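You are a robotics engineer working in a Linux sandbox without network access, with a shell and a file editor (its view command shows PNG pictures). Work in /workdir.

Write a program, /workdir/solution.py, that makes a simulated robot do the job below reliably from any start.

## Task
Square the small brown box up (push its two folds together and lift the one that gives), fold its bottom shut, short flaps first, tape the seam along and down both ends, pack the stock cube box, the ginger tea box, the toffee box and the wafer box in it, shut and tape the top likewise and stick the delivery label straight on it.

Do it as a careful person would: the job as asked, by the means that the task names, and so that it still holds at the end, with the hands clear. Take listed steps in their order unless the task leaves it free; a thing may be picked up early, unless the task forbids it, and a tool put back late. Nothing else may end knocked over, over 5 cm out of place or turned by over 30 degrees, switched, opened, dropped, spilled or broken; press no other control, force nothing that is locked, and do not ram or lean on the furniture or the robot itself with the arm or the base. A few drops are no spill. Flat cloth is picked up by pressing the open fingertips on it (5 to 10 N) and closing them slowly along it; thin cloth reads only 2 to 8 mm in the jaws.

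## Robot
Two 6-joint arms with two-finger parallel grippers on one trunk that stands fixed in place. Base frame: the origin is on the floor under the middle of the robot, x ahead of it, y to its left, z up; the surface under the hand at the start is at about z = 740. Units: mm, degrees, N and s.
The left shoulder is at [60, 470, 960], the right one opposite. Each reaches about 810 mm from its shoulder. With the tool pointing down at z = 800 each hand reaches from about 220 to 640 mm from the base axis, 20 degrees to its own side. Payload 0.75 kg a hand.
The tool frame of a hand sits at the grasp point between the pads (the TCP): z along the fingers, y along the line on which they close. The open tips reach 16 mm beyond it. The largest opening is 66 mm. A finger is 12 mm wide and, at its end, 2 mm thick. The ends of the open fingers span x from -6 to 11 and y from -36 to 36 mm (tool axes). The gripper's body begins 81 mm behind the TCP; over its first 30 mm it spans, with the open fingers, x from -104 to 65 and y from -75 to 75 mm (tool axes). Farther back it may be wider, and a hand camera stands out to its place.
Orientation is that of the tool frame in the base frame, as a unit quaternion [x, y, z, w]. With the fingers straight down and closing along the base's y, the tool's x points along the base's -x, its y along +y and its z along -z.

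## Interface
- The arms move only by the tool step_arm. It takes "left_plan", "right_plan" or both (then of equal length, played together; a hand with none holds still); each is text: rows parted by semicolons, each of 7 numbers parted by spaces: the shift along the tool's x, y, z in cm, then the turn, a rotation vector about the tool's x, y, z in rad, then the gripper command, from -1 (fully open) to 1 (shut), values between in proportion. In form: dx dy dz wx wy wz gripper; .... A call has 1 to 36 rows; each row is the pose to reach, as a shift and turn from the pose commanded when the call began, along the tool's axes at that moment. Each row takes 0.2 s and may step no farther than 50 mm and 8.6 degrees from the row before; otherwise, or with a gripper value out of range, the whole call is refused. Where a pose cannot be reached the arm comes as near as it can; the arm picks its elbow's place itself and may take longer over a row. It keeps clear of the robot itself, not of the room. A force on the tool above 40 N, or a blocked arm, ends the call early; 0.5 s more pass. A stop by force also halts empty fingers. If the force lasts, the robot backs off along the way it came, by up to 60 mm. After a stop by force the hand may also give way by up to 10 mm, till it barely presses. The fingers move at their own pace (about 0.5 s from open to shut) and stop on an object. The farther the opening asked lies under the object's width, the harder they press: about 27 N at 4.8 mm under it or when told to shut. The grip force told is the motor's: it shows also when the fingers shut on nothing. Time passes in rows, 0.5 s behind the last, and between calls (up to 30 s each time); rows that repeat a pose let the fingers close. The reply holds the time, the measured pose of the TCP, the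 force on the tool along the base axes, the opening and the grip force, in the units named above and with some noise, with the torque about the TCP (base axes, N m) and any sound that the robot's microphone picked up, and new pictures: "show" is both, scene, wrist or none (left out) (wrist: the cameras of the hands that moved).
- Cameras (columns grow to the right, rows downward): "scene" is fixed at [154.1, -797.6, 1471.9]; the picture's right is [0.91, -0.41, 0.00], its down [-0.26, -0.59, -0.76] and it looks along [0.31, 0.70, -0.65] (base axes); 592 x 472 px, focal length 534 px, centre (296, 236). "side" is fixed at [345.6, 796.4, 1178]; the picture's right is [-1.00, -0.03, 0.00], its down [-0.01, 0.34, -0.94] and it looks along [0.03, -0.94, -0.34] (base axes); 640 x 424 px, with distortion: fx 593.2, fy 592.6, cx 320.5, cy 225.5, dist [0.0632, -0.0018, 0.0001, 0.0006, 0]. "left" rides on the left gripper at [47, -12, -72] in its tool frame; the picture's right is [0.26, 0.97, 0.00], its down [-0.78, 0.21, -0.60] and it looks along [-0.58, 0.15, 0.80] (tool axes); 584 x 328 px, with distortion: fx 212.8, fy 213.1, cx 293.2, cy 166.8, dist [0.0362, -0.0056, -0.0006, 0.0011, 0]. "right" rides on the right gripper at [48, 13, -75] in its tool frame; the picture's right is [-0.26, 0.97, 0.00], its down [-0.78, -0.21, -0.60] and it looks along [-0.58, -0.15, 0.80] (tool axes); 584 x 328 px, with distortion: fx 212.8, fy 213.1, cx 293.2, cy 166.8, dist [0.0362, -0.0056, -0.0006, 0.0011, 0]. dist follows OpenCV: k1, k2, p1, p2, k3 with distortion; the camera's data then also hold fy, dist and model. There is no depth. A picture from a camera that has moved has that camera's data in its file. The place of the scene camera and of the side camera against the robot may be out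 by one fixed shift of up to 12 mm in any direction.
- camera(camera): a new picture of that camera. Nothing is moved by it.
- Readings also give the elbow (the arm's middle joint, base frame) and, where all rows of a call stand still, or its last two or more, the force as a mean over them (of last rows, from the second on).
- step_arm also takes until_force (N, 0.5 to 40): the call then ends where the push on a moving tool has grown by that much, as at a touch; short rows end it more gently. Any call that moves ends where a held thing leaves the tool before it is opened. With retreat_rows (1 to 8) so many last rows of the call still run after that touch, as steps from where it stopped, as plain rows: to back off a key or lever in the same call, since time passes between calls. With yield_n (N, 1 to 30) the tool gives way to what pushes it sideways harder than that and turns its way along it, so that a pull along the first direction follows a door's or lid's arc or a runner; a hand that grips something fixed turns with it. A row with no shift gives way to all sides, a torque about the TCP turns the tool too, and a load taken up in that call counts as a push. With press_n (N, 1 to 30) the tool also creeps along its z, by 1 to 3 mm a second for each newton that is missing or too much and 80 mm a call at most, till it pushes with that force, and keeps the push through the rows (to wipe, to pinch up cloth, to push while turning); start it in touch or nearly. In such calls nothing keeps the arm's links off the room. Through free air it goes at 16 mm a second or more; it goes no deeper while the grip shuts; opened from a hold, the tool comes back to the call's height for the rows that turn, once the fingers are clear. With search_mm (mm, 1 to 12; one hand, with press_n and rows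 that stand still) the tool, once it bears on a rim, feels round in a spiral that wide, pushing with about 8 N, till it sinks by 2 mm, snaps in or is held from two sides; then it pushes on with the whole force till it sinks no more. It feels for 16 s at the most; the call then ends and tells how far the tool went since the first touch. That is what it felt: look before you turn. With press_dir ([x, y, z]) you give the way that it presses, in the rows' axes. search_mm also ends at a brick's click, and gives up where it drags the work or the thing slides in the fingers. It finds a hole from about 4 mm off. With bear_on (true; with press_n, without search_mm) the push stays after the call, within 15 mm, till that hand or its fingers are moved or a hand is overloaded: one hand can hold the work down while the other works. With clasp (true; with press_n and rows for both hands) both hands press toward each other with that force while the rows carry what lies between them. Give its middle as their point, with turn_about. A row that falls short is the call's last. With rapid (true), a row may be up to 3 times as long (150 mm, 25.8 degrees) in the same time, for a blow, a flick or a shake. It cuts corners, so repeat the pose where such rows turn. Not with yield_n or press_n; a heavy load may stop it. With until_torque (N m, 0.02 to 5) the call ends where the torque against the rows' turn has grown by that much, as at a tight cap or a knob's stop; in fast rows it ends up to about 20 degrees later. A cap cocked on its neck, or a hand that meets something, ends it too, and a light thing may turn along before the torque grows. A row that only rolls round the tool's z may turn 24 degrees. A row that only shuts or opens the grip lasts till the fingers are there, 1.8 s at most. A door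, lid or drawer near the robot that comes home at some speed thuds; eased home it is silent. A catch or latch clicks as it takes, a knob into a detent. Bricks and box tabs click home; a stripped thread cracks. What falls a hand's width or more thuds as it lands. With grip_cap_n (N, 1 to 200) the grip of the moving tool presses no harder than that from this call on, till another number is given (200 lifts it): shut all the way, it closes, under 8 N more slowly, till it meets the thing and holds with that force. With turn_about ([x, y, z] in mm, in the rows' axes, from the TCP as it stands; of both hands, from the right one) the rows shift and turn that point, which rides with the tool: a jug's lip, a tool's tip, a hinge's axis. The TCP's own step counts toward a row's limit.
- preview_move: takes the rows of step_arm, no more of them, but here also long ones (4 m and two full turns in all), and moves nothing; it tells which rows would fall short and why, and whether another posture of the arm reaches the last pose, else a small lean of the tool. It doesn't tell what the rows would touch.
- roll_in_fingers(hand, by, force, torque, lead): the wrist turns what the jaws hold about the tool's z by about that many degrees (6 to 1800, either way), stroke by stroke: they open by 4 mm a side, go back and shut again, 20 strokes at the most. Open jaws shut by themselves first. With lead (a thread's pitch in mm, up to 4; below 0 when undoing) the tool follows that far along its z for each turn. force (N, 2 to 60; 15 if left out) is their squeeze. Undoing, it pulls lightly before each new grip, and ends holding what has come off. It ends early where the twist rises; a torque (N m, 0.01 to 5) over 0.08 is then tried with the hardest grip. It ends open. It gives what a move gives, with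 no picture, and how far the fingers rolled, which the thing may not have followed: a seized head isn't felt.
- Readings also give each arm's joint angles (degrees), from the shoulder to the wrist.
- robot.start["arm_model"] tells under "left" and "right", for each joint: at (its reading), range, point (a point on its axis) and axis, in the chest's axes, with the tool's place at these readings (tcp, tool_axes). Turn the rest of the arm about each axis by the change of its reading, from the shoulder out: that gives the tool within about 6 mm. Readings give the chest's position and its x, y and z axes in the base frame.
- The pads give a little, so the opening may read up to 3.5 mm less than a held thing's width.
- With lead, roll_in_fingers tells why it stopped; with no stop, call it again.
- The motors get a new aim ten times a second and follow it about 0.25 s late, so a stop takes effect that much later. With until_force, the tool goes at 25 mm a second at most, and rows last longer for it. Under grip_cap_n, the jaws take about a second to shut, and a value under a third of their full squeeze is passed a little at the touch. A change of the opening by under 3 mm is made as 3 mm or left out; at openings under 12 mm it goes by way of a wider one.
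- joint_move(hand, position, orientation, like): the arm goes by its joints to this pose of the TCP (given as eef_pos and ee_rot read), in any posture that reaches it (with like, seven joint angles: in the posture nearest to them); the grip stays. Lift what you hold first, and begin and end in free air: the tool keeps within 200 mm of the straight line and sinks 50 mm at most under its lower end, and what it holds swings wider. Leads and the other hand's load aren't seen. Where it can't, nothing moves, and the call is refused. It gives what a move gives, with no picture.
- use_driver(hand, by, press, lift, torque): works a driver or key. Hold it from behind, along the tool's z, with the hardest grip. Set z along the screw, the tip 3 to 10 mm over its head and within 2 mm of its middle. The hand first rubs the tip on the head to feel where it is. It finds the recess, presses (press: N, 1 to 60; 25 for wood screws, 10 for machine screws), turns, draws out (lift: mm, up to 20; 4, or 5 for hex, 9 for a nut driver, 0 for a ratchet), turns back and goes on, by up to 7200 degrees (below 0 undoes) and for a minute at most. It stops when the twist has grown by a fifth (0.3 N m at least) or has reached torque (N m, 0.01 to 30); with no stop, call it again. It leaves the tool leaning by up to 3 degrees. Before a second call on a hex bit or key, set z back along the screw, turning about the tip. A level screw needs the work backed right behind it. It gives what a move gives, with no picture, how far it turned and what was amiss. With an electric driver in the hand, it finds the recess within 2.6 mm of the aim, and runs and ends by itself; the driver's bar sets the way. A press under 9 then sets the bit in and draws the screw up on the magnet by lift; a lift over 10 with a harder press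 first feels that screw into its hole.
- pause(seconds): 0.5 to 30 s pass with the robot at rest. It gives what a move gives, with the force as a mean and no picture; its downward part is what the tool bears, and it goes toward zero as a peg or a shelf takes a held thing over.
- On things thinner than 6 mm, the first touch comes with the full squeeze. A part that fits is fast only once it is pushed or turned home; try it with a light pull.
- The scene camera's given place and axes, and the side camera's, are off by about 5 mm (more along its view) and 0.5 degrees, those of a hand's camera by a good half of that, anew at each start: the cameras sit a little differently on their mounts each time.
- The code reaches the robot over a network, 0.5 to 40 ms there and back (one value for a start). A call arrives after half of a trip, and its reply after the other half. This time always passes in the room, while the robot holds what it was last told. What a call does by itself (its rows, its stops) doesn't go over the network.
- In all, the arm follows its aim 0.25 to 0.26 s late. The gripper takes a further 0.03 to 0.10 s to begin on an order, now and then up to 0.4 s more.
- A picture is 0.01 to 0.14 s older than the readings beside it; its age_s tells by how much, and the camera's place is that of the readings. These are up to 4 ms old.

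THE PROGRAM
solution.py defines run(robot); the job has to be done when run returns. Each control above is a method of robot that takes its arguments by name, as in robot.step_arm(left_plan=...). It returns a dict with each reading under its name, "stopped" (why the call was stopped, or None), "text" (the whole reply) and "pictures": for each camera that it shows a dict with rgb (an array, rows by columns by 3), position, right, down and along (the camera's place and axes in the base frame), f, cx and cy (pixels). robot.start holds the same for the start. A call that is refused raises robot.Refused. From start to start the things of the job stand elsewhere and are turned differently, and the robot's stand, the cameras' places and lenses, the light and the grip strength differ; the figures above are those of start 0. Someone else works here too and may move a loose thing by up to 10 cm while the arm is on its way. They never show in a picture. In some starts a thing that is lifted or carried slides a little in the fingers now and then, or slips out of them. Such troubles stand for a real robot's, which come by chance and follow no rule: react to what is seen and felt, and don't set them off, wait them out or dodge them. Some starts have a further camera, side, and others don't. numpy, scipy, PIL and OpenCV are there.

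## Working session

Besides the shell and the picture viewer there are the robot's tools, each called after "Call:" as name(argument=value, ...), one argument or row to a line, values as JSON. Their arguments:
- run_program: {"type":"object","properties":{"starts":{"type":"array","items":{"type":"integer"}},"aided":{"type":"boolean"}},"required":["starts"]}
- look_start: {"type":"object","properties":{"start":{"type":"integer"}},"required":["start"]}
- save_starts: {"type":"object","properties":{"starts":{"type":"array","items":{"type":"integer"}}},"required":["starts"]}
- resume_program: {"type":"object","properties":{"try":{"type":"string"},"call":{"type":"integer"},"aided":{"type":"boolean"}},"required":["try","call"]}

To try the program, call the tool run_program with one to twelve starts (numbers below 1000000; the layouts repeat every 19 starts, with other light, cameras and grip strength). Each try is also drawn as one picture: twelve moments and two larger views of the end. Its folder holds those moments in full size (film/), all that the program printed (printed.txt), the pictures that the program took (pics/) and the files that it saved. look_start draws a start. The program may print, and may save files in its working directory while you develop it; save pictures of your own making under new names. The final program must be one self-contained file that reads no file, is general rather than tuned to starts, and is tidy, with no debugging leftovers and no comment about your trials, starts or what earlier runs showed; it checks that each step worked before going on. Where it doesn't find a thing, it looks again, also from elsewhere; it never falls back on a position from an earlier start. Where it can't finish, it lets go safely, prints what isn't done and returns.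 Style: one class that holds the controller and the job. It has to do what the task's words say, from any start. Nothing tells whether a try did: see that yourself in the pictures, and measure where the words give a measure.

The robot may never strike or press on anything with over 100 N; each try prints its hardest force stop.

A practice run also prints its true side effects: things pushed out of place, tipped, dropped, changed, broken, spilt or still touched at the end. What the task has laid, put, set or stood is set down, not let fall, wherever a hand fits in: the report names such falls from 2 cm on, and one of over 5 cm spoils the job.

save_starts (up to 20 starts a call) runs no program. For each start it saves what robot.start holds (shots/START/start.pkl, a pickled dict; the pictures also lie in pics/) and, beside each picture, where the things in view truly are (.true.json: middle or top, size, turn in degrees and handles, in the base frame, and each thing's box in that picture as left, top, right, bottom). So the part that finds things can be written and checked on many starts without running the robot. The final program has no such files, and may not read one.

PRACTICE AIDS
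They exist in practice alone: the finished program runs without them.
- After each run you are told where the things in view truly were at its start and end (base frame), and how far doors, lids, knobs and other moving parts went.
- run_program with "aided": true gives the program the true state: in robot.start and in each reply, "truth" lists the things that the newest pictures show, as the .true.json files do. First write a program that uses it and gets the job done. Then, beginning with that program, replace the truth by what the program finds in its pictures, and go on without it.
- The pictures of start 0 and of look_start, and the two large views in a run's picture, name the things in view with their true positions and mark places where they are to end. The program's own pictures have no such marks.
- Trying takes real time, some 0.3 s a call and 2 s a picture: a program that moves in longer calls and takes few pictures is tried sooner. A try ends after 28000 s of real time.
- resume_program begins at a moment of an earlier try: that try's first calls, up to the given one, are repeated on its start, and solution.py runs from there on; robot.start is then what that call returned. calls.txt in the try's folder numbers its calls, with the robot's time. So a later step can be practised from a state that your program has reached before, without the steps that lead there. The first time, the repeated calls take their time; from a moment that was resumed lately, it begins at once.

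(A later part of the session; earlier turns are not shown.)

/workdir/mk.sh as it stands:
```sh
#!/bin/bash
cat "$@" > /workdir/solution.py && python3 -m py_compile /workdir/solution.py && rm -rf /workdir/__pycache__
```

```bash
cd /workdir && sed -n 300,645p src/g_job.py
```

```text
    def pack(self, count):
        """Packs one more of the goods, unless there are so many in the box."""
        def way_in(column, row, tilt, turn):
            end = packing(self.box(), half, column, row, tilt) @ pose(R=rot(UP, turn)) @ grip
            return [shifted(end, self.box()[:3, :3] @ [-x * column, -y * row, z])
                    for x, y, z in ((10, 25, 200), (2, 2, 35), (0, 0, 2))]
        if len(self.packed) >= count:
            return
        self.see('right', 'upright')
        for farther in (5, 11):
            angle = self.known['upright'][4 + LEFT]
            if angle > -6:
                self.bend_long_flaps(partial(spreading, start=np.clip(angle, 0, 5) + farther), -25)
        name = self.next_goods()
        grip = self.lift_goods('right', name, PACKING_GRIPS)
        half = goods_solids(name, self.known[name])[0][1]
        options = [(abs(tilt - 15) / 2 - row + 40 * (column * (GOODS[name][1][2] - 35) < 0), column, row, tilt, turn)
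                   for column, row in itertools.product((1, -1), repeat=2) if (column, row) not in self.packed
                   for tilt in (12, 15, 18, 21) for turn in (0, 180)]
        opening = min(2 * half[1] + 9, OPEN)
        (column, row, *rest), _ = self.best(options, lambda *o: self.rate('right', way_in(*o), ('table',), opening)[0])
        self.put('right', way_in(column, row, *rest), opening, 'upright')
        self.note(name, [*self.at('right')[:2, 3], *self.known[name][2:]])
        if not len(self.in_box(name)):
            self.dropped[name] = 'right'
            raise RuntimeError('the %s is not in the box' % name)
        self.packed[column, row] = name
        del self.solids[name]

    def in_box(self, name):
        """The points in the box at which the right camera sees one of the goods."""
        grid, view = np.mgrid[-95:96:10, -55:56:10, -12:-11].reshape(3, -1).T, self.picture('right')
        allow_for_shade(view, GOODS[name][0], self.cast['right'])
        found = grid[self.shows(view, apply(self.box(), grid), GOODS[name][0])]
        return found if len(found) > 6 else found[:0]

    def find_fallen(self):
        """Looks for whatever has slipped out of a hand: goods in the box and on the table, then the gun."""
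        for name in set(self.dropped) & set(GOODS):
            inside = []
            if self.stance == 'upright':
                above = self.viewpoints('right', self.box()[:3, 3], (250, 330), (0, 12), ('box', name), below=0)
                self.go_to_any('right', above)
                inside = self.in_box(name)
            if len(inside):
                free = [place for place in itertools.product((1, -1), repeat=2) if place not in self.packed]
                self.packed[max(free, key=inside.mean(0)[:2].dot)] = name
                del self.solids[name]
            else:
                self.see(self.dropped[name], name)
            del self.dropped[name]
        if self.dropped:
            self.find_gun()

    # -------------------------------------------------------------- shutting and taping

    def fold(self, flap):
        """Folds an upper flap with the right hand, which stays on it, and gives that hand's way."""
        x = self.known[self.stance]
        way, _ = self.folding_right(self.stance, x, flap, 0 if flap == RIGHT else x[3])
        self.opening['right'] = 0
        self.reach('right', way, ('box',))
        self.move({'right': way[1]}, mm=15)
        self.move({'right': way[2:]}, mm=7)
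        return way

    def note_flaps(self, angles):
        self.note(self.stance, with_flaps(self.known[self.stance], angles))

    def fold_short_flaps(self):
        """Folds each short flap past level. If it pushes the box away instead, it is folded again after the other."""
        lowest = self.known[self.stance][[4 + LEFT, 4 + RIGHT]].min()
        if lowest < -12:
            self.bend_long_flaps(partial(raising, start=lowest), 5)
        for flap in (NEAR, FAR, NEAR, FAR):
            if self.known[self.stance][4 + flap] < 52:
                self.slide(self.bench - CREEP * (self.known[self.stance][3] > 7), 24)
                before, way = self.box(), self.fold(flap)
                self.move({'right': [way[-3], shifted(way[-3], 100 * UP)]})
                self.note_flaps({flap: 68})
                self.see('right', self.stance, otherwise={flap: 10})
                if apart(before, self.box())[0] > 26:
                    self.note_flaps({flap: 20})
        if self.known[self.stance][[4 + NEAR, 4 + FAR]].min() < 45:
            raise RuntimeError('the short flaps do not stay folded')

    def line_up(self, within):
        """Slides the box to where it is shut, the more exactly the worse the arms get at it where it stands."""
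        merit = least(self.sealing(self.stance, self.known[self.stance])) - 10 * self.setbacks
        self.slide(self.bench, within if merit > 3 else 15 if merit > -10 else 9)

    def fold_in(self):
        """Folds the short upper flaps, and the left one over them so that it keeps them down."""
        self.fold_short_flaps()
        self.line_up(22)
        x = self.known[self.stance]
        fold, hold = self.folding_left(self.stance, x, x[3])[0], holding_short(self.box())
        self.together({'left': fold, 'right': hold}, (OPEN, OPEN))
        self.move({'right': hold[1]})
        self.move({'right': hold[2:]}, mm=6, deg=3)
        self.move({'right': shifted(hold[3], -np.clip(2 + 1.5 * self.pressing('right', -UP), 2, 11) * UP)}, mm=3)
        self.move({'left': fold[1]}, mm=15)
        self.move({'left': fold[2:6]}, mm=7)
        self.move({'right': [shifted(hold[3], 30 * UP), back(shifted(hold[3], 30 * UP), 100)]})
        self.move({'left': fold[6]}, mm=7)
        jammed = self.pressing('left', -UP) > 24
        self.move({'left': fold[11 if jammed else 7:]}, mm=7 if jammed else 10)
        self.move({'left': shifted(fold[-1], [-30, 190, 30])})
        if jammed:
            self.note_flaps({NEAR: 50, FAR: 50} if self.setbacks % 2 else {})
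            raise RuntimeError('the long flap has jammed on a short one')
        self.note_flaps({NEAR: 85, FAR: 85, LEFT: 43})
        self.see('right', self.stance)

    def shut(self):
        """Folds the upper flaps, and leaves the left hand holding them down."""
        if self.known[self.stance][[4 + NEAR, 4 + FAR]].mean() < 76 or self.known[self.stance][4 + LEFT] < 20:
            self.fold_in()
        self.line_up(40)
        self.fold(RIGHT)
        self.note_flaps({RIGHT: 90})
        self.busy = {'right'}
        hold, _ = self.closing(self.box())
        self.opening['left'] = OPEN
        self.reach('left', hold, ('box',))
        self.move({'left': hold[1:]}, mm=7)
        self.move({'right': shifted(self.aim('right'), self.box()[:3, :3] @ [0, -60, 100])})
        self.busy = {'left'}
        self.note_flaps(dict.fromkeys(range(4), 90))
        level = 33 < self.pressing('left', -UP) < 48
        if not level or all(self.see('right', self.stance, otherwise={RIGHT: a})[4 + RIGHT] < 70 for a in (45, 90)):
            raise RuntimeError('the long flaps are not down')

    def see_gun(self, again=False):
        """Finds how the gun sits in the jaws, by its edges and its colours. It seldom slides again."""
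        def gun(s):
            return shifted(about([2, 0, 4], UP, s[4]) @ about([2, 0, 4], EY, s[0]), s[1:4]) @ inv(gun_grip(11))

        def matches(points, width):
            pixels = project(view, self.mount['right'], points.reshape(-1, 3))
            misses = map_coordinates(to_edge, pixels.T[::-1], order=1, cval=.9 * width)
            return np.exp(-(misses / width) ** 2).reshape(points.shape[:-1]).sum(-1)

        def misfit(s, width):
            slid = again * min((((s - self.seat) / [.8, 1, 2, 1, 9]) ** 2).sum(), 10)
            return slid + (((s - SEAT) / [5, 8, 2, 5, 1.5]) ** 2).sum() - matches(apply(gun(s), GUN_EDGES), width)
        view, shifts = self.picture('right'), np.mgrid[-14:29:2, -2:3:2, -10:19:2].reshape(3, -1).T
        to_edge, fits = edge_distances(view), []
        for angle in range(-26, 15, 2):
            scores = matches(apply(gun([angle, 0, 0, 0, 1]), GUN_EDGES[::2]) + shifts[:, None], 5)
            fits += [np.r_[angle, shift, 1] for shift in shifts[scores.argsort()[-6:]]]
        fits = sorted(fits, key=lambda s: self.cover([view], gun_model(self.at('right') @ gun(s))))[-60:]
        for width, count in ((5, 10), (3, 6), (1.7, 3)):
            fits = sorted(fits, key=partial(misfit, width=width))[:count] + [self.seat]
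            fits = [minimize(misfit, s, width, options=dict(eps=.03, maxiter=25)).x for s in fits]
        self.seat = min(fits, key=partial(misfit, width=1.7))
        self.grip = inv(gun(self.seat * [1, 1, 1, 1, 0]))

    def find_gun(self):
        """Finds the gun, and brings it to its place if it has fallen or lies where it cannot be taken for taping."""
        def merit(x):
            return self.choose('right', partial(gun_picking, x, 15), GUN_LIFTS, ('tape gun', 'table'), 44)[1]
        x = self.see('right', 'tape gun')
        if self.gun_home is None or 'tape gun' not in self.dropped and np.abs(x - self.gun_home).max() > 35:
            shifts = [(11 + abs(ahead) / 20 + abs(turn) / 3, x + [ahead, 0, turn, 0])
                      for ahead in (0, 30, -30) for turn in (0, 9, 16, 22, -12)]
            (self.gun_home,), _ = self.best([(0, x)] + shifts, merit)
        for _ in range(6):
            x = self.known['tape gun']
            away = wrap(self.gun_home - x, np.array([9999, 9999, 360, 99]))
            if astray(away) < (8 if merit(x) > 0 else 3):
                break
            self.dropped['tape gun'] = 'right'
            if not self.fetch_gun(x, away):
                self.rake_gun(x)
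        if self.known['tape gun'][3] > .5:
            raise RuntimeError('the tape gun does not lie on its side')
        self.dropped.pop('tape gun', None)

    def fetch_gun(self, x, away):
        """Draws the gun to its place, or lifts it there if it must be turned round or over; tells whether it could."""
        def way(script, *option):
            return script(self.known['tape gun'], *option)
        drawing = [(along / 10 + abs(slant) / 6 - turn / 60, x + away, along, slant, turn) for turn in (180, 0)
                   for along, slant in ((0, 0), (0, 24), (40, -15), (90, -25), (90, 0), (100, 32))]
        hanging = [(abs(along - 70) / 5 + abs(slant) / 5 + abs(around) / 90, AT_HAND, along, slant, turn, around)
                   for along in (70, 90, 45) for slant in (0, 20, -20)
                   for turn in (0, 180) for around in (0, 360, -360)]
        free = x[3] < .5 and abs(away[2]) < 115 and self.gun_room(x, away) > -5
        means = (free, gun_drawing, drawing, 100), (x[3] < 1.5, gun_hanging, hanging, 15)
        for suits, script, options, force in means:
            if suits and self.choose('right', partial(way, script), options, ('tape gun', 'table'), 44)[1] > -12:
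                self.draw('right', 'tape gun', partial(way, script), options, 22, 44, force)
                return True
        return False

    def gun_room(self, x, step):
        """The gun's least distance from the box while it is drawn from x by a step."""
        return min(gap(solid, self.solids['box'])
                   for share in (.3, .6, 1) for solid in gun_solids(x + share * step)[2:])

    def rake_gun(self, x):
        """Drags the gun by its roll to where it can be gripped. If it stands on edge, this tips it over."""
        top = apply(gun_pose(x), ROLL) + 25 * UP
        if x[3] > 1.5:
            across = max((side * gun_pose(x)[:3, 2] for side in (1, -1)),
                         key=lambda across: min(self.gun_room(x, np.r_[-110 * across, 0]), 0))
            self.drag('tape gun', top + 29 * UP - 14 * across, -85 * across, range(-180, 180, 30), 10)
        else:
            def merit(pull):
                return max(self.rate('right', dragging(top + 22 * unit(pull), pull, turn), ('tape gun', 'table'), 0)[0]
                           for turn in range(-180, 180, 30)) + min(self.gun_room(x, np.r_[pull, 0]), 0)
            pulls = [rot(UP, toward) @ EX * 110 for toward in range(0, 360, 30)]
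            (pull,), _ = self.best([(math.dist(x[:2] + pull[:2], AT_HAND[:2]) / 8, pull) for pull in pulls], merit)
            self.drag('tape gun', top + 22 * unit(pull), pull, range(-180, 180, 30), 11)
        self.see('right', 'tape gun')

    def take_gun(self):
        """Brings the gun to the far end of the box, and tells whether it sits well enough in the hand to tape with."""
        course = partial(self.course, self.stance, self.known[self.stance])
        self.find_gun()
        costs = {slant: 38 - slant - course(gun_grip(slant))[1] for slant in (15, 11, 7)}
        options = [(costs[slant] + cost, slant, *lift) for slant in costs for cost, *lift in GUN_LIFTS]
        self.take('right', 'tape gun', lambda *o: gun_picking(self.known['tape gun'], *o), options, 22, 44, 100)
        G = gun_pose(self.known['tape gun'])
        self.grip = inv(G) @ self.aim('right') @ pose((inv(self.aim('right')) @ self.at('right'))[:3, 3] * [1, 0, 1])
        self.held['right'], self.load['right'] = gun_load(self.grip)
        self.move({'right': self.holding['right'][1][3:]}, mm=8, deg=3)
        self.reach('right', course(self.grip)[0], ('box',))
        self.see_gun()
        return any(path[0, 4] * self.wanted['right'][4] > 0 and self.ease(path) > 3
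                   for path in self.ways('right', course(self.grip)[0]))

    def roll(self, steps, mm=6, pried=0):
        """Takes the gun through some steps, and gives what was heard: tape rips as it is laid, and snaps when cut."""
        grip, self.heard = about(self.grip[:3, 3], UP, pried) @ self.grip, ''
        self.move({'right': [taping(self.box(), *step) @ grip for step in steps]}, mm=mm, deg=3)
        return self.heard

    def pried(self, width):
        """The degrees by which the gun has given way, from how far it pries the jaws open beyond this width."""
        return np.clip(4.7 * (self.reading['right_width'] - width), 0, 18)

    def roll_on(self, steps, width):
        """Rolls along an end of the box, again and harder till the tape takes, and gives where the roller met it."""
        before, (x, *first), (_, *last) = steps
        end = np.sign(x)
        for harder in (0, 3, 6):
            taken = 'rip' in self.roll([before, (x - end * harder, *first)], 4, -end * self.pried(width))
            pried = -end * self.pried(width)
            gun = self.at('right') @ inv(self.grip) @ about(self.grip[:3, 3], UP, -pried)
            wall, _, z = apply(inv(self.box()) @ gun, ROLLER)
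            aim = wall - end * (11 + harder)
            if 'rip' in self.roll([(aim, z + 5, *first[1:]), (aim, *last)], 4, pried) and taken or harder == 6:
                return wall
            self.roll([(before[0] + 5 * end, *last), (before[0] + 5 * end, *first)], 8, pried)

    def land(self, steps, width):
        """Sets the roller on the seam and rolls it on, again and farther in if it catches behind the flaps' ends."""
        *down, last = steps
        for farther in (0, 12, 24):
            self.roll([*[(x - farther, *rest) for x, *rest in down], last])
            if self.pried(width) < 6:
                return
        raise RuntimeError('the roller has caught on the box')

    def cut(self, steps, width):
        """Tips the blade onto the tape, deeper each time until it snaps, and tells whether it did."""
        return any('snap' in self.roll([(x + deeper, *rest) for x, *rest in steps], 6, self.pried(width))
                   for deeper in (0, 4, 8))

    def tape(self):
        """Runs the gun up the far end, along the seam and down the near end, and cuts the tape there."""
        for _ in range(2):
            if self.take_gun():
                break
            self.put_back('right')
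        else:
            raise RuntimeError('the arm cannot take the gun round the box as it sits in the hand')
        steps, width = taping_steps(self.stance, self.grip), self.reading['right_width']
        self.roll(steps['come'], mm=10)
        farther = .7 * np.clip(self.roll_on(steps['up'], width) - 126, -10, 5)
        self.note(self.stance, np.r_[apply(self.box(), farther * EX)[:2], self.known[self.stance][2:]])
        self.roll(steps['over'])
        self.see_gun(again=True)
        steps = taping_steps(self.stance, self.grip)
        self.land(steps['start'], width)
        aside, _ = self.choose('left', partial(holding_aside, self.aim('left'), self.box()),
                               [(turn / 2, turn) for turn in range(0, 33, 8)], ('box',))
        self.move({'left': aside[1:]}, mm=10)
        self.roll(steps['along'])
        self.roll(steps['round'])
        self.see_gun(again=True)
        self.roll_on(steps['down'], width)
        cut = self.cut(steps['cut'], width)
        self.roll(steps['off'], mm=10)
        self.move({'left': [aside[2], back(aside[2], 100)]})
        self.busy.clear()
        self.put_back('right')
        if not cut:
            raise RuntimeError('the tape was not cut')

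    def taped(self, end, looks=3):
        """Whether there is tape down the far (1) or near end (-1), or along the seam (0). Glare may spoil one look."""
        B = self.box()
        if end:
            points = np.linspace([113.5 * end, 0, 43], [113.5 * end, 0, 21], 6)
            slant, headings = (30, 55), heading(-end * B[:3, 0]) + np.array([-35, 35])
        else:
            points, slant, headings = np.linspace([-95, 0, TOP], [95, 0, TOP], 20), (10, 45), (0, 360)
        places = self.viewpoints('right', apply(B, points.mean(0)), (180, 280), slant, ('box',), headings, 22, 1000)
        if not len(places):
            raise RuntimeError('the tape is not to be seen')
        self.opening['right'], seen, found, tried = OPEN, False, False, []
        for _ in range(looks):
            self.go_to_any('right', [q for q in places if all(np.abs(q - p)[:3].max() > .2 for p in tried)] or places)
            tried.append(self.wanted['right'])
            view = self.picture('right')
            pixels = np.array([project(view, self.camera(view), apply(B, points + y * EY))
                               for y in (-7, 7, -52, 52)]).T[::-1]
            hue = map_coordinates(cv2.blur(view['layers'][0] - view['layers'][1], (3, 3)), pixels, order=1)
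            light = np.log(map_coordinates(view['layers'][2], pixels, order=1) + .02)
            visible = map_coordinates(view['colours'] != COLOURS.index('hidden'), pixels, order=0).all(1)
            browner, brighter = (shade[:, :2].min(1) - shade[:, 2:].max(1) for shade in (hue, light))
            seen, found = seen | visible, found | visible & ((browner > .12) | (brighter > .1))
            if found.sum() > .8 * max(seen.sum(), len(points) / 2):
                return True
        return False

    def seal(self):
        """Shuts and tapes the upper end of the box, unless that is found done."""
        folded = self.known[self.stance][4 + RIGHT] > 30
        self.see('right', self.stance, otherwise={LEFT: 50, RIGHT: 50} if folded else None)
        if folded:
            if all(map(self.taped, (1, 0, -1))):
                return
            self.note_flaps({LEFT: 50, RIGHT: 50})
        self.shut()
        self.tape()
        if not all(map(self.taped, (1, 0, -1))):
            raise RuntimeError('the tape has gaps')

    # -------------------------------------------------------------- the label

    def labelling(self):
```

```bash
cd /workdir && sed -n 645,800p src/g_job.py; sed -n 1,100p src/f_carry.py
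```

```text
    def labelling(self):
        """The left hand's ways to peel the label off and lay it on the box, its pinch on it, and their merit."""
        def ways(turn, side):
            feeder, pinch = lying(self.known['feeder'], FEEDER_HEIGHT), label_grip(turn, side, 90)
            return peeling(feeder, label_grip(turn, side, 72)), laying(self.box() @ LABEL_PLACE, pinch), pinch

        def merit(*option):
            return least(self.rate('left', way, (touched,), 26)[0]
                         for way, touched in zip(ways(*option), ('feeder', 'box')))
        options = [(abs(turn + 15) / 5, turn, side) for turn in (0, -15, -25, -35, -45) for side in (1, -1)]
        option, found = self.best(options, merit)
        return *ways(*option), found

    def peel(self):
        """Takes the label from its feeder; the box makes way if it has to."""
        self.see('right' if 'left' in self.dazzled else 'left', 'feeder')
        if self.labelling()[3] < GOOD:
            self.see('right', 'upright')
            self.slide(self.filling)
        way, _, pinch, _ = self.labelling()
        self.opening['left'] = 26
        self.reach('left', way, ('feeder',))
        self.settle('left')
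        self.move({'left': way[1]}, mm=6)
        self.jaws('left', 0)
        self.move({'left': way[2:]}, mm=6)
        self.pinch = pinch

    def label_error(self):
        """The label's pose as seen from the place where it should lie."""
        self.note('label', [*self.laid[:2, 3], heading(self.laid[:, 0]), 12])
        return inv(self.laid) @ lying(self.see('right', 'label'), self.laid[2, 3])

    def lay_label(self):
        """Lays the label on the box without letting go of it. As it may stick, it is not lifted again."""
        self.busy = {'left'}
        self.see('right', 'upright')
        place = self.box() @ LABEL_PLACE
        lay, self.held['left'] = laying(place, self.pinch), np.array([[0, 0, 65, 50.]])
        self.reach('left', lay, ('box',))
        self.held['left'] = np.zeros((0, 4))
        if not self.unmoved('right', 'upright'):
            raise RuntimeError('the box has been moved')
        self.move({'left': lay[1:3]}, mm=6, deg=3)
        self.laid = place

    def fix_label(self):
        """Slides the label straight, presses its far end on and lets go of it."""
        for askew in (2, 3)[self.setbacks // 2:]:
            error = self.label_error()
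            if np.less(apart(error, pose()), (12, askew)).all():
                break
            self.pinch = inv(between(pose(), error, min(1, 10 / apart(error, pose())[1]))) @ self.pinch
            self.move({'left': laying(self.laid, self.pinch)[2]}, mm=4, deg=1.5)
        lay = laying(self.laid, self.pinch)
        self.dab([38])
        self.opening['left'], self.pinch = 14, None
        self.move({'left': [lay[3], lay[3]]})
        self.move({'left': lay[4]}, mm=4)
        self.move({'left': lay[5]})
        self.busy.clear()
        self.move({'right': shifted(self.aim('right'), 35 * UP)})

    def label(self):
        """Peels, lays, straightens and presses on the label, from wherever a setback has left that."""
        if self.laid is None:
            if self.pinch is None:
                self.peel()
            self.lay_label()
        if self.pinch is not None:
            self.fix_label()
        self.dab([14, -14, -42])
        self.move({'right': shifted(self.aim('right'), 60 * UP)})
        if np.greater(apart(self.label_error(), pose()), (30, 6)).any():
            raise RuntimeError('the label lies askew')

    def dab(self, spots):
        """Presses the label on at some spots along it, and stays on the last."""
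        way, _ = self.choose('right', partial(dabbing, self.laid, spots), [(0, 1), (0, -1)], ('box',), 36)
        self.opening['right'] = 36
        self.reach('right', way, ('box',))
        self.move({'right': way[1:]}, mm=6)

    # -------------------------------------------------------------- the whole job

    def let_go(self):
        """Draws the hands back from what they touch and sets down what they hold. One with the laid label stays."""
        self.busy = set() if self.pinch is None or self.laid is None else {'left'}
        hands = [hand for hand in SIDE if hand not in self.busy]
        for hand in hands:
            width = self.reading[hand + '_width']
            if self.lost(hand):
                name = self.unload(hand)
                self.dropped[name] = hand
                self.note(name, np.r_[self.at(hand)[:2, 3], self.known[name][2:]])
                self.jaws(hand, OPEN, grip_cap_n=200)
            elif hand not in self.holding and width > self.opening[hand] + 1.5:
                self.jaws(hand, min(width + 25, OPEN), grip_cap_n=200)
            ways = [shifted(back(self.at(hand), far), up * UP) for far, up in ((50, 40), (0, 60), (50, 0))]
            ways = [T for T in ways if self.follow(hand, self.wanted[hand], [T], [6]) is not None]
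            if ways and self.clearance(hand, self.wanted[hand])[0] < 20:
                self.move({hand: ways[0]}, mm=10)
        for hand in list(self.holding):
            self.put_back(hand)
        for hand in hands:
            self.park(hand)

    def steps(self):
        return [('find the things', self.survey),
                ('square the box', self.square),
                ('stand it up', self.stand_up),
                ('shut and tape its bottom', self.seal),
                ('turn it over', self.turn_over),
                *[('pack %d of the goods' % count, partial(self.pack, count)) for count in (1, 2, 3, 4)],
                ('shut and tape the top', self.seal),
                ('stick the label on', self.label)]

    def attempt(self, what, step):
        """Runs a step, and tells whether it worked."""
        try:
            step()
            return True
        except Exception as trouble:
            print('Could not %s: %s.' % (what, trouble))
            return False

    def recover(self):
        """Clears the hands and looks for what has fallen. That may fall again, so each look begins with empty hands."""
        for _ in range(4):
            if self.attempt('let go', self.let_go) and self.attempt('find what has fallen', self.find_fallen):
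                return
        self.attempt('let go', self.let_go)

    def achieve(self, what, step):
        """Runs a step, and tells whether it worked in the end. After each setback it recovers and tries again."""
        for self.setbacks in range(5):
            if not self.holding and self.attempt(what, step):
                return True
            self.recover()
        return False

    def work(self):
        """Does the steps in their order, as far as it can, clears the hands and tells what is not done."""
        steps = self.steps()
        while steps and self.achieve(*steps[0]):
            del steps[0]
        self.opening['left'], self.pinch = OPEN, None
        self.recover()
        undone = [what for what, _ in steps] + ['pick up the fallen %s' % name for name in self.dropped]
        if not self.attempt('let go', self.let_go):
            undone.append('clear the hands')
        print('Not done: %s.' % ', '.join(undone) if undone else 'The box is packed, taped and labelled.')

    # -------------------------------------------------------------- carrying things

    def take(self, hand, name, script, options, width, opening, force):
        """Closes a hand on a thing, the best way that a script gives, and gives the option for that way.

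        A way goes down to the grip in three poses; the fourth is where the thing would be put back.
        """
        def plan():
            option, _ = self.best(options, lambda *o: self.rate(hand, script(*o), (name, 'table'), opening)[0])
            self.reach(hand, script(*option), (name, 'table'))
            return option, script(*option)
        for _ in range(5):
            self.opening[hand], before = opening, self.known[name]
            plan()
            change = self.see(hand, name, here=True) - before
            if abs(change[3]) > .5:
                raise RuntimeError('the %s has tipped over' % name)
            if np.linalg.norm(change[:2]) > 15:
                continue
            self.opening[hand] = opening
            option, way = plan()
            self.move({hand: way[1]}, mm=16)
            self.settle(hand)
            if self.unmoved(hand, name):
                self.move({hand: way[2]}, mm=8)
                if -5 < self.jaws(hand, 0, rows=6, grip_cap_n=force) - width < 9:
                    self.holding[hand] = (name, way, opening, width)
                    del self.solids[name]
                    return option
                self.jaws(hand, opening, grip_cap_n=200)
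            self.move({hand: way[1::-1]}, mm=16)
        self.dropped[name] = hand
        raise RuntimeError('the fingers missed the %s' % name)

    def put(self, hand, way, opening, into=None, worst=WORST):
        """Sets what a hand holds down at the end of a way, and goes back along it."""
        self.reach(hand, way, ('table',), worst)
        if into and not self.unmoved(hand, into):
            raise RuntimeError('the box has been moved')
        self.move({hand: way[1:-1]}, mm=14)
        self.settle(hand)
        self.move({hand: way[-1]}, mm=6)
        self.unload(hand)
        self.jaws(hand, opening, rows=3)
        self.move({hand: way[1::-1] if into else descent(way[-1])[0]}, mm=14, grip_cap_n=200)

    def lost(self, hand):
        return hand in self.holding and self.reading[hand + '_width'] < self.holding[hand][3] - 7

    def unload(self, hand):
        self.load[hand], self.held[hand] = np.zeros(4), np.zeros((0, 4))
        return self.holding.pop(hand)[0]

    def put_back(self, hand):
        """Sets what a hand holds down by the way that it came. A gun that comes to lie elsewhere counts as fallen."""
        name, way, opening, _ = self.holding[hand]
        place = self.known[name]
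        self.put(hand, way[:2:-1], opening, worst=20 * WORST)
        self.note(name, place)
        if astray(self.see(hand, name, here=True) - place) > 10 and name == 'tape gun':
            self.dropped[name] = hand

    def draw(self, hand, name, script, options, *grasp):
        """Draws a thing over the table, to a place that comes first in each of a script's options."""
        place, *_ = self.take(hand, name, script, options, *grasp)
        _, way, *grasp = self.holding[hand]
        self.known[name], self.holding[hand] = place, (name, way[:3] + way[-1:], *grasp)
        self.move({hand: way[3:]}, mm=7, deg=3)
        self.put_back(hand)

    def drag(self, name, point, pull, turns, force, slants=(6,)):
        """Draws a thing over the table by bearing on it with the shut right hand."""
        options = [(abs(slant) / 4, turn, slant) for turn in turns for slant in slants]
        way, _ = self.choose('right', partial(dragging, point, pull), options, (name, 'table'), 0)
        self.opening['right'] = 0
        self.reach('right', way, (name, 'table'))
        self.move({'right': way[1]}, mm=12)
        self.move({'right': [shifted(way[2], -(force and self.bear('right', force)) * UP), way[3]]}, mm=6)

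    def grip_for(self, hand, name, solid, grips):
        """The best of some grips on one of the goods, and its merit."""
        return self.best(grips, lambda *grip: self.rate(hand, goods_picking(solid, *grip), (name, 'table'), OPEN)[0])

    def lift_goods(self, hand, name, grips):
        """Picks up one of the goods, and gives the tool's pose in its frame."""
        def script(*grip):
            return goods_picking(self.solids[name][0], *grip)
        half = self.solids[name][0][1]
        pitch, _, side = self.take(hand, name, script, grips, 2 * half[1] - 1, OPEN, 6)
        grip = shifted(goods_grip(half, pitch, 0, side), (self.at(hand) - self.aim(hand))[2, 3] * UP)
        self.load[hand] = GOODS_LOAD
        self.held[hand] = np.array([[*apply(inv(grip), [x, 0, 0]), half[2]] for x in (-24, 0, 24)])
        self.move({hand: self.holding[hand][1][4:]}, mm=14)
        return grip

    def handy(self, name, x):
        """The merit of the right hand's grip for packing one of the goods that lies at x."""
        return self.grip_for('right', name, goods_solids(name, x)[0], PACKING_GRIPS)[1]
```

```bash
cd /workdir && cat tools/nearend.py; python3 tools/nearend.py '11[1-3]*' | head -90; grep -n "SEAT\|def gun_grip" -A3 src/b_*.py | head -40; grep -n "def taping_steps" -A22 src/b_ways.py
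```

```text
# nearend.py globs: the near end of each taping
import re,glob,sys
for d in sorted(sum([glob.glob('/workdir/runs/%s'%g) for g in sys.argv[1:]],[])):
    try:L=open(d+'/log.txt').read().split('\n')
    except FileNotFoundError:continue
    cur=None;out=[];top=False
    for l in L:
        if l.startswith('MARK 5 '):top=True
        m=re.match(r'(\d+) (\S+/roll)(?:/move)?:\d+ .* e\[(.*?)\] F\[(.*?)\] w([\d.]+).*roller \[(.*?)\] fk \[(.*?)\]',l)
        if m:
            tag=m[2];r=[int(float(a)) for a in m[6].split()];f=[int(float(a)) for a in m[7].split()]
            if 'tape/roll' in tag and 'roll_on' not in tag and f[0]>125: cur=dict(n=m[1],top=top,s='',w=float(m[5]),k=0,end='');out.append(cur)
            if cur is None:continue
            cur['on']=f[0]<0 and ('roll_on' in tag or 'cut' in tag)
            if cur['on']:
                cur['s']+=' %s%d/%d(%.1f)'%('C'*('cut' in tag),r[2],f[2],float(m[5])-cur['w']) if 'cut' not in tag else ' C%d'%r[2]
                cur['k']+='roll_on' in tag
        elif cur and l.startswith('>') and 'heard' in l and cur.get('on'):cur['s']+='r'*l.count('rip')+'s'*l.count('snap')
        elif cur and l.startswith('TAPED') and len(cur['end'])<3:cur['end']+=l.split()[2][0]
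        elif cur and l.startswith('TROUBLE') and 'tape' in l and cur['end']!='TTT' and '!' not in cur['end']:cur['end']+=' !'+l.split("'")[1][:24]
    for c in out:print(d.split('/')[-1].replace('start',''),c['n'],'TOP' if c['top'] else 'bot',c['k']//2,c['s'],'|',c['end'])
111_267 136 bot 1  35/44(0.0)r 3/13(0.0)r C-7 C-2s |  !a move was stopped in ro
111_267 442 TOP 4  35/48(0.3) 12/22(0.3) 44/55(0.3) 38/51(0.3) 9/19(0.6) 40/52(0.6) 41/55(0.6) 11/25(0.6) C-3s | TTF !the tape has gaps
111_267 531 TOP 1  39/48(0.3)r 11/20(0.3)r C0rss | TTT
111_268 229 bot 4  38/48(0.5) 10/22(0.5) 40/51(0.5) 38/51(0.5) 9/22(0.5) 39/51(0.5) 37/50(0.7) 7/24(0.9) C-1 C-1 C0s | TTF !the tape has gaps
111_268 315 bot 4  37/53(0.7) 12/25(0.7) 40/55(0.7) 39/55(0.7) 7/25(1.1) 34/53(1.1) 40/60(1.1) 10/32(1.3) C4 C5s | TTF !the tape has gaps
111_268 424 bot 1  41/53(0.5)r 6/20(0.7)r C-3 C0s | TTT
111_268 732 TOP 1  32/46(1.1)r 15/30(1.1)r C1rs | TTT
111_273 222 bot 1  37/49(0.0)r 5/18(0.0)r C-5 C-1s | TTT
111_273 498 TOP 1  36/49(0.4)r 9/23(0.4)r C0rss |  !the right hand cannot ge
111_275 153 bot 1  25/44(0.9)r 8/28(0.9)r C-6 C-2s | TTT
111_275 437 TOP 1  28/47(0.9)r 8/28(0.9)r C-1rss | TTT
112_222 176 bot 1  38/46(0.1)r 6/16(0.1)r C-2s | TTT
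112_222 481 TOP 1  44/50(0.0)r 13/17(0.0)r C2rs | TTT
112_247 159 bot 1  35/46(0.0)r 3/13(0.0)r C-5s | TTT
112_247 446 TOP 1  38/48(0.1)r 8/17(0.1)r C-2rss | TTT
112_248 139 bot 1  32/49(0.9)r 6/29(1.0)r C-5 C-2s | TTT
112_248 448 TOP 2  29/47(0.9)r 8/27(1.1) 39/62(1.2) 30/63(2.3)r 15/48(2.6)r C1rs | TTT
112_256 153 bot 4  13/43(1.6)r 4/38(1.6) 33/68(1.6) 27/69(2.3) 10/54(2.3) 37/79(2.3)s 38/80(2.3) 15/53(1.6) C13 C12 |  !the tape was not cut
112_256 467 TOP 1  23/46(1.5)r 18/47(1.5)s |  !an arm could not follow
112_259 151 bot 2  21/48(1.7)r 11/39(1.7) 42/69(1.7)r 40/69(1.7)r 11/39(1.7)r C-2 C0s | TTT
112_259 410 TOP 1  29/46(1.2)r 9/27(1.5)r C0s | TTT
112_264 194 bot 1  35/43(0.2)r 11/18(0.2)r C-3s | TTT
112_264 489 TOP 1  38/45(0.2)r 14/20(0.2)r C0rrss | TTT
112_267 137 bot 1  34/44(0.0)r 3/13(0.0)r C-5 C-2s | TTT
112_267 432 TOP 1  40/48(0.3)r 15/23(0.3)r C0rs | TTT
112_268 323 bot 1  37/49(0.5)r 9/22(0.7)r C-2 C0s | TTT
112_273 161 bot 1  39/48(0.0)r 7/18(0.0)r C-6 C-2s | TF !the tape has gaps
112_273 465 TOP 1  29/49(0.4)r 5/23(0.4)r C-2rss | TTT
112_275 153 bot 1  25/44(0.9)r 10/28(0.9)r C-5s | TTT
112_275 444 TOP 2  21/46(1.4) 10/33(1.4) 44/68(1.4) 28/65(2.8) 25/66(3.1) |  !an arm could not follow
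112_275 522 TOP 1  25/47(1.2)r 9/30(1.2)r C0rss |  !a move was stopped in ro
113_102 168 bot 1  37/47(0.0)rs 8/19(0.0)r C-4 C0s | TF !the tape has gaps
113_102 241 bot 1  40/49(0.0)r 11/19(0.0)r C-4 C-1s | TTT
113_102 529 TOP 1  31/47(0.9)r 9/27(0.7)r C-1rss | TTT
113_230 228 bot 1  40/47(0.0)r 11/18(0.0)r C-1s | TTT
113_230 500 TOP 1  39/47(0.3)r 13/21(0.3)r C1rs | TTT
113_249 254 bot 1  35/47(0.3)r 12/24(0.3)r C-1r C2s | TTT
113_249 522 TOP 1  41/47(0.3)r 14/22(0.3)r C1rs | TTT
113_256 152 bot 1  14/44(1.6)r 5/37(1.6)r C-5 C-3s | TTT
113_256 472 TOP 4  21/46(1.6)r 17/46(1.6) 41/71(1.9) 32/75(3.5)rr 29/75(3.5) 51/99(3.5) 63/101(2.3)r 65/64(0.0)rs C63r C65r C64r |  !the tape was not cut
113_268 227 bot 1  40/52(0.5)r 14/27(0.5)r C0r C2s | TTT
113_268 491 TOP 1  34/46(1.1)r 15/29(1.1)r C1rs | TTT
113_27 222 bot 4  43/49(0.0) 10/18(0.0) 40/47(0.0) 41/48(0.0) 13/19(0.0) 41/47(0.0) 40/47(0.0) 10/18(0.0) C0 C0 C-1 |  !the tape was not cut
113_275 151 bot 1  28/44(0.6)r 7/22(0.6)r C-4 C-2s | TTT
113_275 427 TOP 1  33/47(0.6)r 11/24(0.6)r C0rss | TTT
113_7 179 bot 1  25/53(1.6)r 11/41(1.6)r C-1s | TTT
113_7 468 TOP 4  28/53(1.6)r 11/38(2.0) 43/71(2.0) 35/76(3.6)r 41/85(3.6) 54/98(3.6) 65/104(3.3)s 64/68(0.3) C65r C64 C65 |  !the tape was not cut
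src/b_things.py:75:SEAT = np.array([-5, 2, 0, 0, 1])
src/b_things.py-76-GUN_EDGES = np.vstack([gun_arc(54.3, 24, range(110, 260, 3)), gun_arc(37.9, 24, range(110, 260, 3)),
src/b_things.py-77-                       gun_arc(54.3, -24, range(182, 226, 2)), np.linspace([-30, -35.8, -25.6], [8, -35.8, -25.6], 16),
src/b_things.py-78-                       np.linspace([-38, 22.2, -25.6], [-24, 22.2, -25.6], 8),
--
src/b_ways.py:20:def gun_grip(slant):
src/b_ways.py-21-    return tip([slant / 2 - 42.5, -18, -18], axes(lean(EX, slant), y=-EY))
src/b_ways.py-22-
src/b_ways.py-23-
155:def taping_steps(stance, grip):
156-    """The roller's steps: to the far end, up it, over the edge, along the seam, round, down the near end, cutting, off.
157-
158-    The jaws bear little twist, so on each end the gun points at the wall as nearly as table and stand allow.
159-    The more slanted the grip, the more askew the gun has to go round, or the wrist would come straight.
160-    """
161-    askew = max(0, math.degrees(math.asin(grip[0, 2])) - 7)
162-    first, last = ((5, 0, 0), (7, 0, 0)) if stance == 'inverted' else ((11, 0, 12), (17, 0, 14))
163-    return dict(come=[(136, 70, 146), (134, 20, 150)],
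164-                up=[(131, 20, 150), (111, 20, 150), (111, 58, 157)],
165-                over=[(112, 86, 140), (105, 80, 108)],
166-                start=[(104, 77, 100), (97, 66, 97), (94, 51, 94), (56, 51, 94)],
167-                along=[(-92, 51, 94, max(0, askew - 9))],
168-                round=[(-108, 58, 94, max(askew / 2, askew - 5)), *[(-128, 66, a, askew) for a in (84, 70, 56)],
169-                       (-127, 65, 28), (-129, 62, *first)],
170-                down=[(-129, 53, *first), (-108, 53, *first), (-108, 20, *last)],
171-                cut=[(-113, 14, 44), (-112, 5, 56, askew / 3)],
172-                off=[(-141, 7, 56, askew / 3), (-150, 50, 56, askew / 3)])
173-
174-
175-def clasping(hand, stance, x, place, along, pitch):
176-    """An open hand lies against a long wall, its large camera up, and goes with the box from x to another place."""
177-    B, E, z = box_pose(stance, x), box_pose(stance, place), 36 if stance == 'upright' else -30
```

```bash
cd /workdir && grep -n "def gun_picking" -A14 src/b_ways.py; grep -n "def clasping" -A16 src/b_ways.py; grep -n "seat" src/*.py; cat exp/j2.py | head -120
```

```text
42:def gun_picking(x, slant, aside, turn, nearer):
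43-    """The gun is gripped, drawn nearer and round, and rolled up on its sole: lifted as it lies, it would tip."""
44-    G, grip = gun_pose(x + [-nearer, 0, turn, 0]), gun_grip(slant)
45-    way = [G @ about([148, -57, -29], rot(UP, -aside) @ EY, a) @ grip for a in (0, 17, 34, 51, 68)]
46-    lifted = about(way[-1][:3, 3], rot(UP, x[2] + turn - aside) @ EY, 10) @ way[-1]
47-    return [*descent(gun_pose(x) @ grip), gun_pose(x) @ grip, *way, shifted(lifted, 60 * UP)]
48-
49-
50-def dragging(point, pull, turn, slant=6):
51-    """The shut right hand comes down on a point, goes along and rises."""
52-    return [tip(point + share * pull + z * UP, rot(UP, turn) @ axes(lean(EX, slant), x=EY))
53-            for share, z in ((0, 41), (0, 0), (1, 0), (1, 41))]
54-
55-
56-def dragged(x, along, pull):
175:def clasping(hand, stance, x, place, along, pitch):
176-    """An open hand lies against a long wall, its large camera up, and goes with the box from x to another place."""
177-    B, E, z = box_pose(stance, x), box_pose(stance, place), 36 if stance == 'upright' else -30
178-    steps = [(B, 35, 25), (B, 10, 0), (B, -2, 0), (pose(E[:3, 3], between(B, E, .3)[:3, :3]), -2, 0),
179-             (E, -2, 0), (E, 14, 0), (E, 34, 60)]
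180-    return [F @ tip([along, SIDE[hand] * (78.5 + away), z + up], axes(lean(-SIDE[hand] * EY, 90 - pitch), x=-UP))
181-            for F, away, up in steps]
182-
183-
184-def towing(B, flap, far, slant, side):
185-    """The right hand pinches a standing long flap and draws the box along its seam by it."""
186-    grip = B @ flap @ tip([0, 0, 45], axes(lean(EY, slant), y=side * EX))
187-    end = shifted(grip, far * B[:3, 0])
188-    return [back(grip, 75), grip, end, back(end, 75)]
189-
190-
191-def turning_over(hand, B, E, turn, roll):
src/c_ctrl.py:68:        self.seat = SEAT
src/g_job.py:445:            slid = again * min((((s - self.seat) / [.8, 1, 2, 1, 9]) ** 2).sum(), 10)
src/g_job.py:454:            fits = sorted(fits, key=partial(misfit, width=width))[:count] + [self.seat]
src/g_job.py:456:        self.seat = min(fits, key=partial(misfit, width=1.7))
src/g_job.py:457:        self.grip = inv(gun(self.seat * [1, 1, 1, 1, 0]))
def run(robot):
    Dev(robot).work()
```

```bash
cd /workdir && python3 tools/nearend.py '09*' '10*' | awk '$4>1' | cut -c1-220; python3 tools/nearend.py '09*' '10*' | wc -l
```

```text
095_222 174 bot 4  64/67(-0.2) 65/43(1.2) 64/54(0.1) 63/56(0.0) 63/46(0.8) 65/53(0.1) 65/56(0.0) 63/44(0.8) C64 C65 C64 |  !the tape was not cut
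095_225 469 TOP 4  40/43(0.0)r 7/11(0.0) 38/43(0.0) 37/43(0.0) 6/12(0.0)r 36/43(0.0) 32/42(0.3)r 5/15(0.3)r C-4rss | TTT
097_222 173 bot 4  63/64(0.1) 62/40(1.8) 47/49(0.1) 40/48(0.1) 8/14(0.1) 38/46(0.1)s 40/47(0.1) 7/14(0.3) C10 C11 C12 |  !the tape was not cut
097_229 415 TOP 2  26/47(1.0)r 11/33(1.2) 44/62(0.7)r 28/58(1.9)r 12/43(2.5)r C1s | TTT
101_245 180 bot 2  26/47(1.2)r 15/36(1.2) 40/63(1.2) 40/66(1.2)r 11/36(1.5)r C-2 C2s | TTT
102_248 223 bot 4  4/56(3.5) 11/65(3.8) 43/99(3.8) 66/110(2.8) 63/71(0.0)s 81/90(0.0) -1/46(3.1) 2/58(3.7) C4 C3 |  !the tape was not cut
107_256 150 bot 2  25/49(1.5)r 12/37(1.9) 40/65(1.9) 63/75(0.7)r 64/41(1.9)rs C65rr C65r C65r |  !the tape was not cut
107_259 151 bot 2  26/49(1.7)r 13/41(2.0) 41/67(2.0) 47/77(2.2)r 13/47(2.2)r C1 C2s | TTT
107_260 213 bot 2  58/57(0.0)r 61/39(2.0) 37/46(0.6) 46/54(0.6)r 15/24(0.6)r C1r C2s | TTT
107
```

```bash
cd /workdir && ls tools exp | tr '\n' ' '; grep -ln "taped\|TAPED" tools/* exp/*; grep -n "def taped" -A22 exp/*.py | head -60
```

```text
exp: c1.py e1.py e10.py e11.py e12.py e13.py e14.py e15.py e16.py e17.py e18.py e19.py e2.py e20.py e21.py e22.py e23.py e24.py e25.py e26.py e27.py e28.py e29.py e3.py e30.py e31.py e4.py e40.py e41.py e42.py e43.py e44.py e45.py e5.py e6.py e7.py e8.py e9.py j1.py j2.py k1.py k2.py k3.py k4.py r1.py r2.py t1.py t2.py t3.py  tools: anch.py astdiff.py bench.py bluefalse.py bluestat.py cls.py crop.py dragmap.py droppath.py droppath2.py drops.py dry.py dry2.py dry3.py dry4.py dry5.py dry6.py ed.py expo.py expo2.py fitarm.py fitarm2.py fitkp.py flapsee.py flatview.py flex.py flex2.py foldl.py foldr.py folds.py full.py gdrops.py gfetch.py goodsbench.pkl goodsbench.py goodsee.py goodsrep.py goodsvars.py grip.py gseat.py gsee.py gunfit.py gunfit2.py gunfit3.py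 gunfit4.py gunfit5.py gunmap.py gunmap2.py gunmap3.py gunv.py gunview.py holds.py inbox.py lab.py lab2.py labelstat.py lay.py layouts.pkl layouts.py ld.py mont.py names.py nearend.py off.py ov.py paths.py pk.py plot.py pnp.py q2max.py restfit.py rollq.py rolly.py sag.py sag2.py sag3.py sawerr.py sb0.pkl sb4.pkl seatbench.py seatlog.py seatsee.py seatshow.py show.py skew.py st.py startstat.py sub.py surv.py t_cal.py t_kin.py t_rep.py tapesheet.py wallstat.py why.py wrap.py tools/dry4.py
tools/nearend.py
exp/e26.py
exp/e27.py
exp/e28.py
exp/e29.py
```

```bash
cd /workdir && cat mk2.sh; ls dev* 2>/dev/null; cat tools/seatbench.py; grep -n "TAPED" -B12 -A3 $(grep -l TAPED dev/* dev*.py 2>/dev/null) | head -80; grep -n "TAPED" -B6 runs/112_start273/log.txt | cut -c1-200 | head -40
```

```text
#!/bin/bash
cd /workdir; ./mk.sh src/[a-y]_*.py dev/dev.py "$@"
base0.py
base1.py
dev.py
dev_old.py
lib0.py
# seatbench.py out.pkl [variant.py]: replays every see_gun of the dev runs, compares the angle with the truth
import os;os.environ['OMP_NUM_THREADS']=os.environ['OPENBLAS_NUM_THREADS']='1'
exec(open('/workdir/tools/gsee.py').read().split("if __name__")[0]);cv2.setNumThreads(1)
def cases():
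    out=[]
    for d in sorted(sum([glob.glob('/workdir/runs/%s'%g) for g in ('08[145]*','09[157]*','10[127]*','11[1-9]*')],[])):
        if not os.path.exists(d+'/log.txt'):continue
        L={int(m[1]):m[2] for m in re.finditer(r'^(\d+) (\S+) t=',open(d+'/log.txt').read(),re.M)}
        for n in sorted(L):
            if 'tape/' in L[n] and '/roll' in L[n] and n-1 not in L and os.path.exists(d+'/%03d.pk'%(n-1)):
                f=d.split('/')[-1]+'/%03d'%(n-1)
                if 'take_gun' in L.get(n-2,''):out.append([f])
                elif out:out[-1].append(f)
    return out
def truth_of(b,d):
    t=[t for t in d['truth'] if t['name']==GUN]
    if not t:return None
    T=inv(b.at('right'));c=apply(T,t[0]['centre']);h=apply(T,np.ravel(t[0]['handles'])[:3])
    return c,h
def ang(c,h):return math.degrees(math.atan2((c-h)[2],(c-h)[0]))
def one(fs):
    out=[];seat=np.zeros(5)
    for k,f in enumerate(fs):
        b,v,d=loadview('/workdir/runs/%s.pk'%f);b.seat=seat;b.picture=lambda h:v;t0=time.process_time()
        b.see_gun(again=k>0);seat=b.seat;t=truth_of(b,d);G=inv(b.grip)
        if t is None:continue
        c,h=apply(G,[0,0,0]),apply(G,[-88,-18,0])
        out.append(dict(f=f,k=k,seat=seat,da=ang(*t)-ang(c,h),ta=ang(*t),dc=t[0]-c,cpu=time.process_time()-t0,w=d['width']['right'],q=getattr(b,'q',0)))
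    return out
def report(R,show=True):
    da=np.array([r['da'] for r in R]);print(len(R),'median %.2f mad %.2f; >2: %d >3: %d >5: %d cpu %.2f'%(np.median(da),1.48*np.median(abs(da-np.median(da))),*[(abs(da-np.median(da))>a).sum() for a in (2,3,5)],np.mean([r['cpu'] for r in R])))
    for k in range(3):
        S=[r for r in R if r['k']==k];a=np.array([[r['da'],*r['dc'],r['dc'][2]+2.3*r['da']] for r in S]);print(k,np.round(np.median(a,0),1),np.round(1.48*np.median(abs(a-np.median(a,0)),0),1))
    if show:
      for r in R:
        if abs(r['da']-np.median(da))>3:print(r['f'],r['k'],np.round(r['seat'],0),'true angle %.0f da %.1f'%(r['ta'],r['da']),fmt(r['dc']),r['w'],'q %.2f'%r['q'])
if __name__=='__main__':
    if len(sys.argv)>2:exec(open(sys.argv[2]).read())
    import multiprocessing as mp
    bad={r['f'] for r in pickle.load(open('/tmp/sb0.pkl','rb')) if abs(r['da']+.3)>2}
    C=[c for k,c in enumerate(cases()) if k%int(os.environ.get('E',1))==0 or bad&set(c)]
    with mp.Pool(2) as P:R=sum(P.map(one,C,4),[])
    pickle.dump(R,open(sys.argv[1],'wb'));report(R)
78-        pickle.dump(d, open('m%s.pkl' % name, 'wb')); self.log('MARK', name, 'call', self.n, 't=%.0f' % self.reading['clock'])
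79-    def snap(self, cam):
80-        self.call('camera', camera=cam)
81-    def refine(self, *a, **k):
82-        r = Packer.refine(self, *a, **k)
83-        self.log('  fit', self.n, self.where(), np.round(r[0][:8], 1), 'hits', fmt(r[1]), 'of', fmt(r[2]), 'doubt %.1f' % r[3][:3].max())
84-        return r
85-    def see(self, hand, name, *a, **k):
86-        x = Packer.see(self, hand, name, *a, **k); t = self.true_x(name)
87-        self.log('  SAW', name, fmt(x), '' if t is None else 'error ' + fmt(np.r_[x[:2] - t[:2], wrap(x[2] - t[2], 180)]))
88-        return x
89-    def taped(self, end, *a, **k):
90:        r = Packer.taped(self, end, *a, **k); self.log('  TAPED', end, r); return r
91-    def true_x(self, name):
92-        try:
93-            if name == 'flat': F = true_flat({n: t for n, t in self.truth.items() if t['n'] >= self.n - 1}); return np.r_[apply(F, [185, 0, 0])[:2], heading(F[:, 0])]
199-184 seal/tape/put_back/put/move:1484 t=527 | R [478 -497 767] e[0 2 1] F[-4 1 0] w21.8 | | red t [510 -471 769] y20 t0
200-185 seal/tape/put_back/put/jaws:1486 t=528 | R [479 -497 768] e[1 2 2] F[-4 0 1] w43.7 g0 |
201-186 seal/tape/put_back/put/move:1487 t=530 | R [479 -495 875] e[1 3 -1] F[-1 0 -2] w43.7 |
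202-fit 187 seal/tape/put_back/see/fit:1334 [ 512.3 -463.2 20.1 0. ] hits [126] of [131] doubt 0.1
203-SAW tape gun [512 -463 20 0] error [2 8 0]
204-188 seal/taped/go_to_any/travel:1104 t=534 | R [554 -203 1025] e[-1 -1 3] F[-4 -2 -0] w65.9 |
205:TAPED 1 True
206-190 seal/taped/go_to_any/travel:1104 t=537 | R [466 -99 1029] e[0 -0 3] F[-1 -1 -1] w65.9 |
207-192 seal/taped/go_to_any/travel:1104 t=539 | R [371 -38 1047] e[1 0 1] F[4 4 -1] w65.9 |
208-194 seal/taped/go_to_any/travel:1104 t=541 | R [326 -19 1003] e[1 1 3] F[0 -0 1] w65.9 |
209:TAPED 0 False
--
212-197 let_go/park/go_to_any/travel:1104 t=546 | L [302 450 1091] e[2 -0 1] F[2 -1 3] w65.9 |
213-198 let_go/park/go_to_any/travel:1104 t=550 | R [300 -451 1091] e[-0 -1 1] F[4 1 2] w65.9 | btf 1
214-199 seal/see/go_to_any/travel:1104 t=553 | R [159 -294 1137] e[-1 -1 2] F[1 2 3] w65.9 |
215-fit 200 seal/see/fit:1334 [ 357.2 -111.9 -31.6 -0.3 90. 91.3 89.6 92.3] hits [128] of [141] doubt 0.4
216-SAW inverted [357 -112 -32 -0 90 91 90 92] error [3 10 0]
217-201 seal/taped/go_to_any/travel:1104 t=558 | R [516 -226 1060] e[-0 -0 1] F[-4 -2 0] w65.9 |
218:TAPED 1 True
219-203 seal/taped/go_to_any/travel:1104 t=561 | R [438 -154 1053] e[-0 -1 2] F[0 -0 1] w65.9 |
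220:TAPED 0 True
221-205 seal/taped/go_to_any/travel:1104 t=566 | R [171 -35 991] e[1 0 2] F[-0 -1 -2] w65.9 |
222:TAPED -1 True
--
243-224 turn_over/move:1830 t=626 | L [344 -146 963] e[9 5 1] F[0 9 -1] w0.0 | R [362 -331 961] e[5 -7 -1] F[6 -15 -4] w65.9 | ftf -0 | small [331 -166 944] y4 t93
244-225 turn_over/move:1830 t=630 | L [363 -143 833] e[5 5 -4] F[-6 14 3] w0.0 | R [382 -329 841] e[3 -7 2] F[-1 -9 2] w65.9 | | small [365 -164 807] y4 t90
245-226 turn_over/move:1830 t=632 | L [366 -142 818] e[7 5 1] F[-7 19 6] w0.0 | R [386 -329 824] e[6 -7 5] F[-1 -12 8] w65.9 | | small [367 -163 792] y4 t90
246-227 turn_over/move:1830 t=635 | L [354 -108 862] e[0 -0 -0] F[2 -5 -3] w0.0 | R [383 -362 864] e[-0 0 -1] F[4 -0 -4] w65.9 |
247-228 turn_over/taped/go_to_any/travel:1104 t=643 | R [517 -265 1019] e[-0 -0 -0] F[0 -1 -3] w65.9 |
248-229 turn_over/taped/go_to_any/travel:1104 t=644 | R [513 -265 1022] e[-0 0 1] F[0 0 -2] w65.9 |
249:TAPED 0 False
--
537-487 seal/tape/put_back/put/move:1484 t=1311 | R [479 -494 765] e[-1 1 -1] F[-4 -0 -0] w21.8 | | red t [515 -466 770] y20 t0
538-488 seal/tape/put_back/put/jaws:1486 t=1312 | R [479 -494 765] e[-1 1 -1] F[-2 0 1] w43.7 g0 |
539-489 seal/tape/put_back/put/move:1487 t=1314 | R [479 -492 874] e[-1 3 -1] F[-0 1 -3] w43.7 |
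540-fit 490 seal/tape/put_back/see/fit:1334 [ 516.9 -458.6 19.6 0. ] hits [120] of [126] doubt 0.1
541-SAW tape gun [517 -459 20 0] error [2 7 -0]
542-491 seal/taped/go_to_any/travel:1104 t=1317 | R [565 -225 979] e[-1 1 3] F[-4 -2 0] w65.9 |
543:TAPED 1 True
544-493 seal/taped/go_to_any/travel:1104 t=1320 | R [498 -144 988] e[0 2 5] F[-0 0 2] w65.9 |
```

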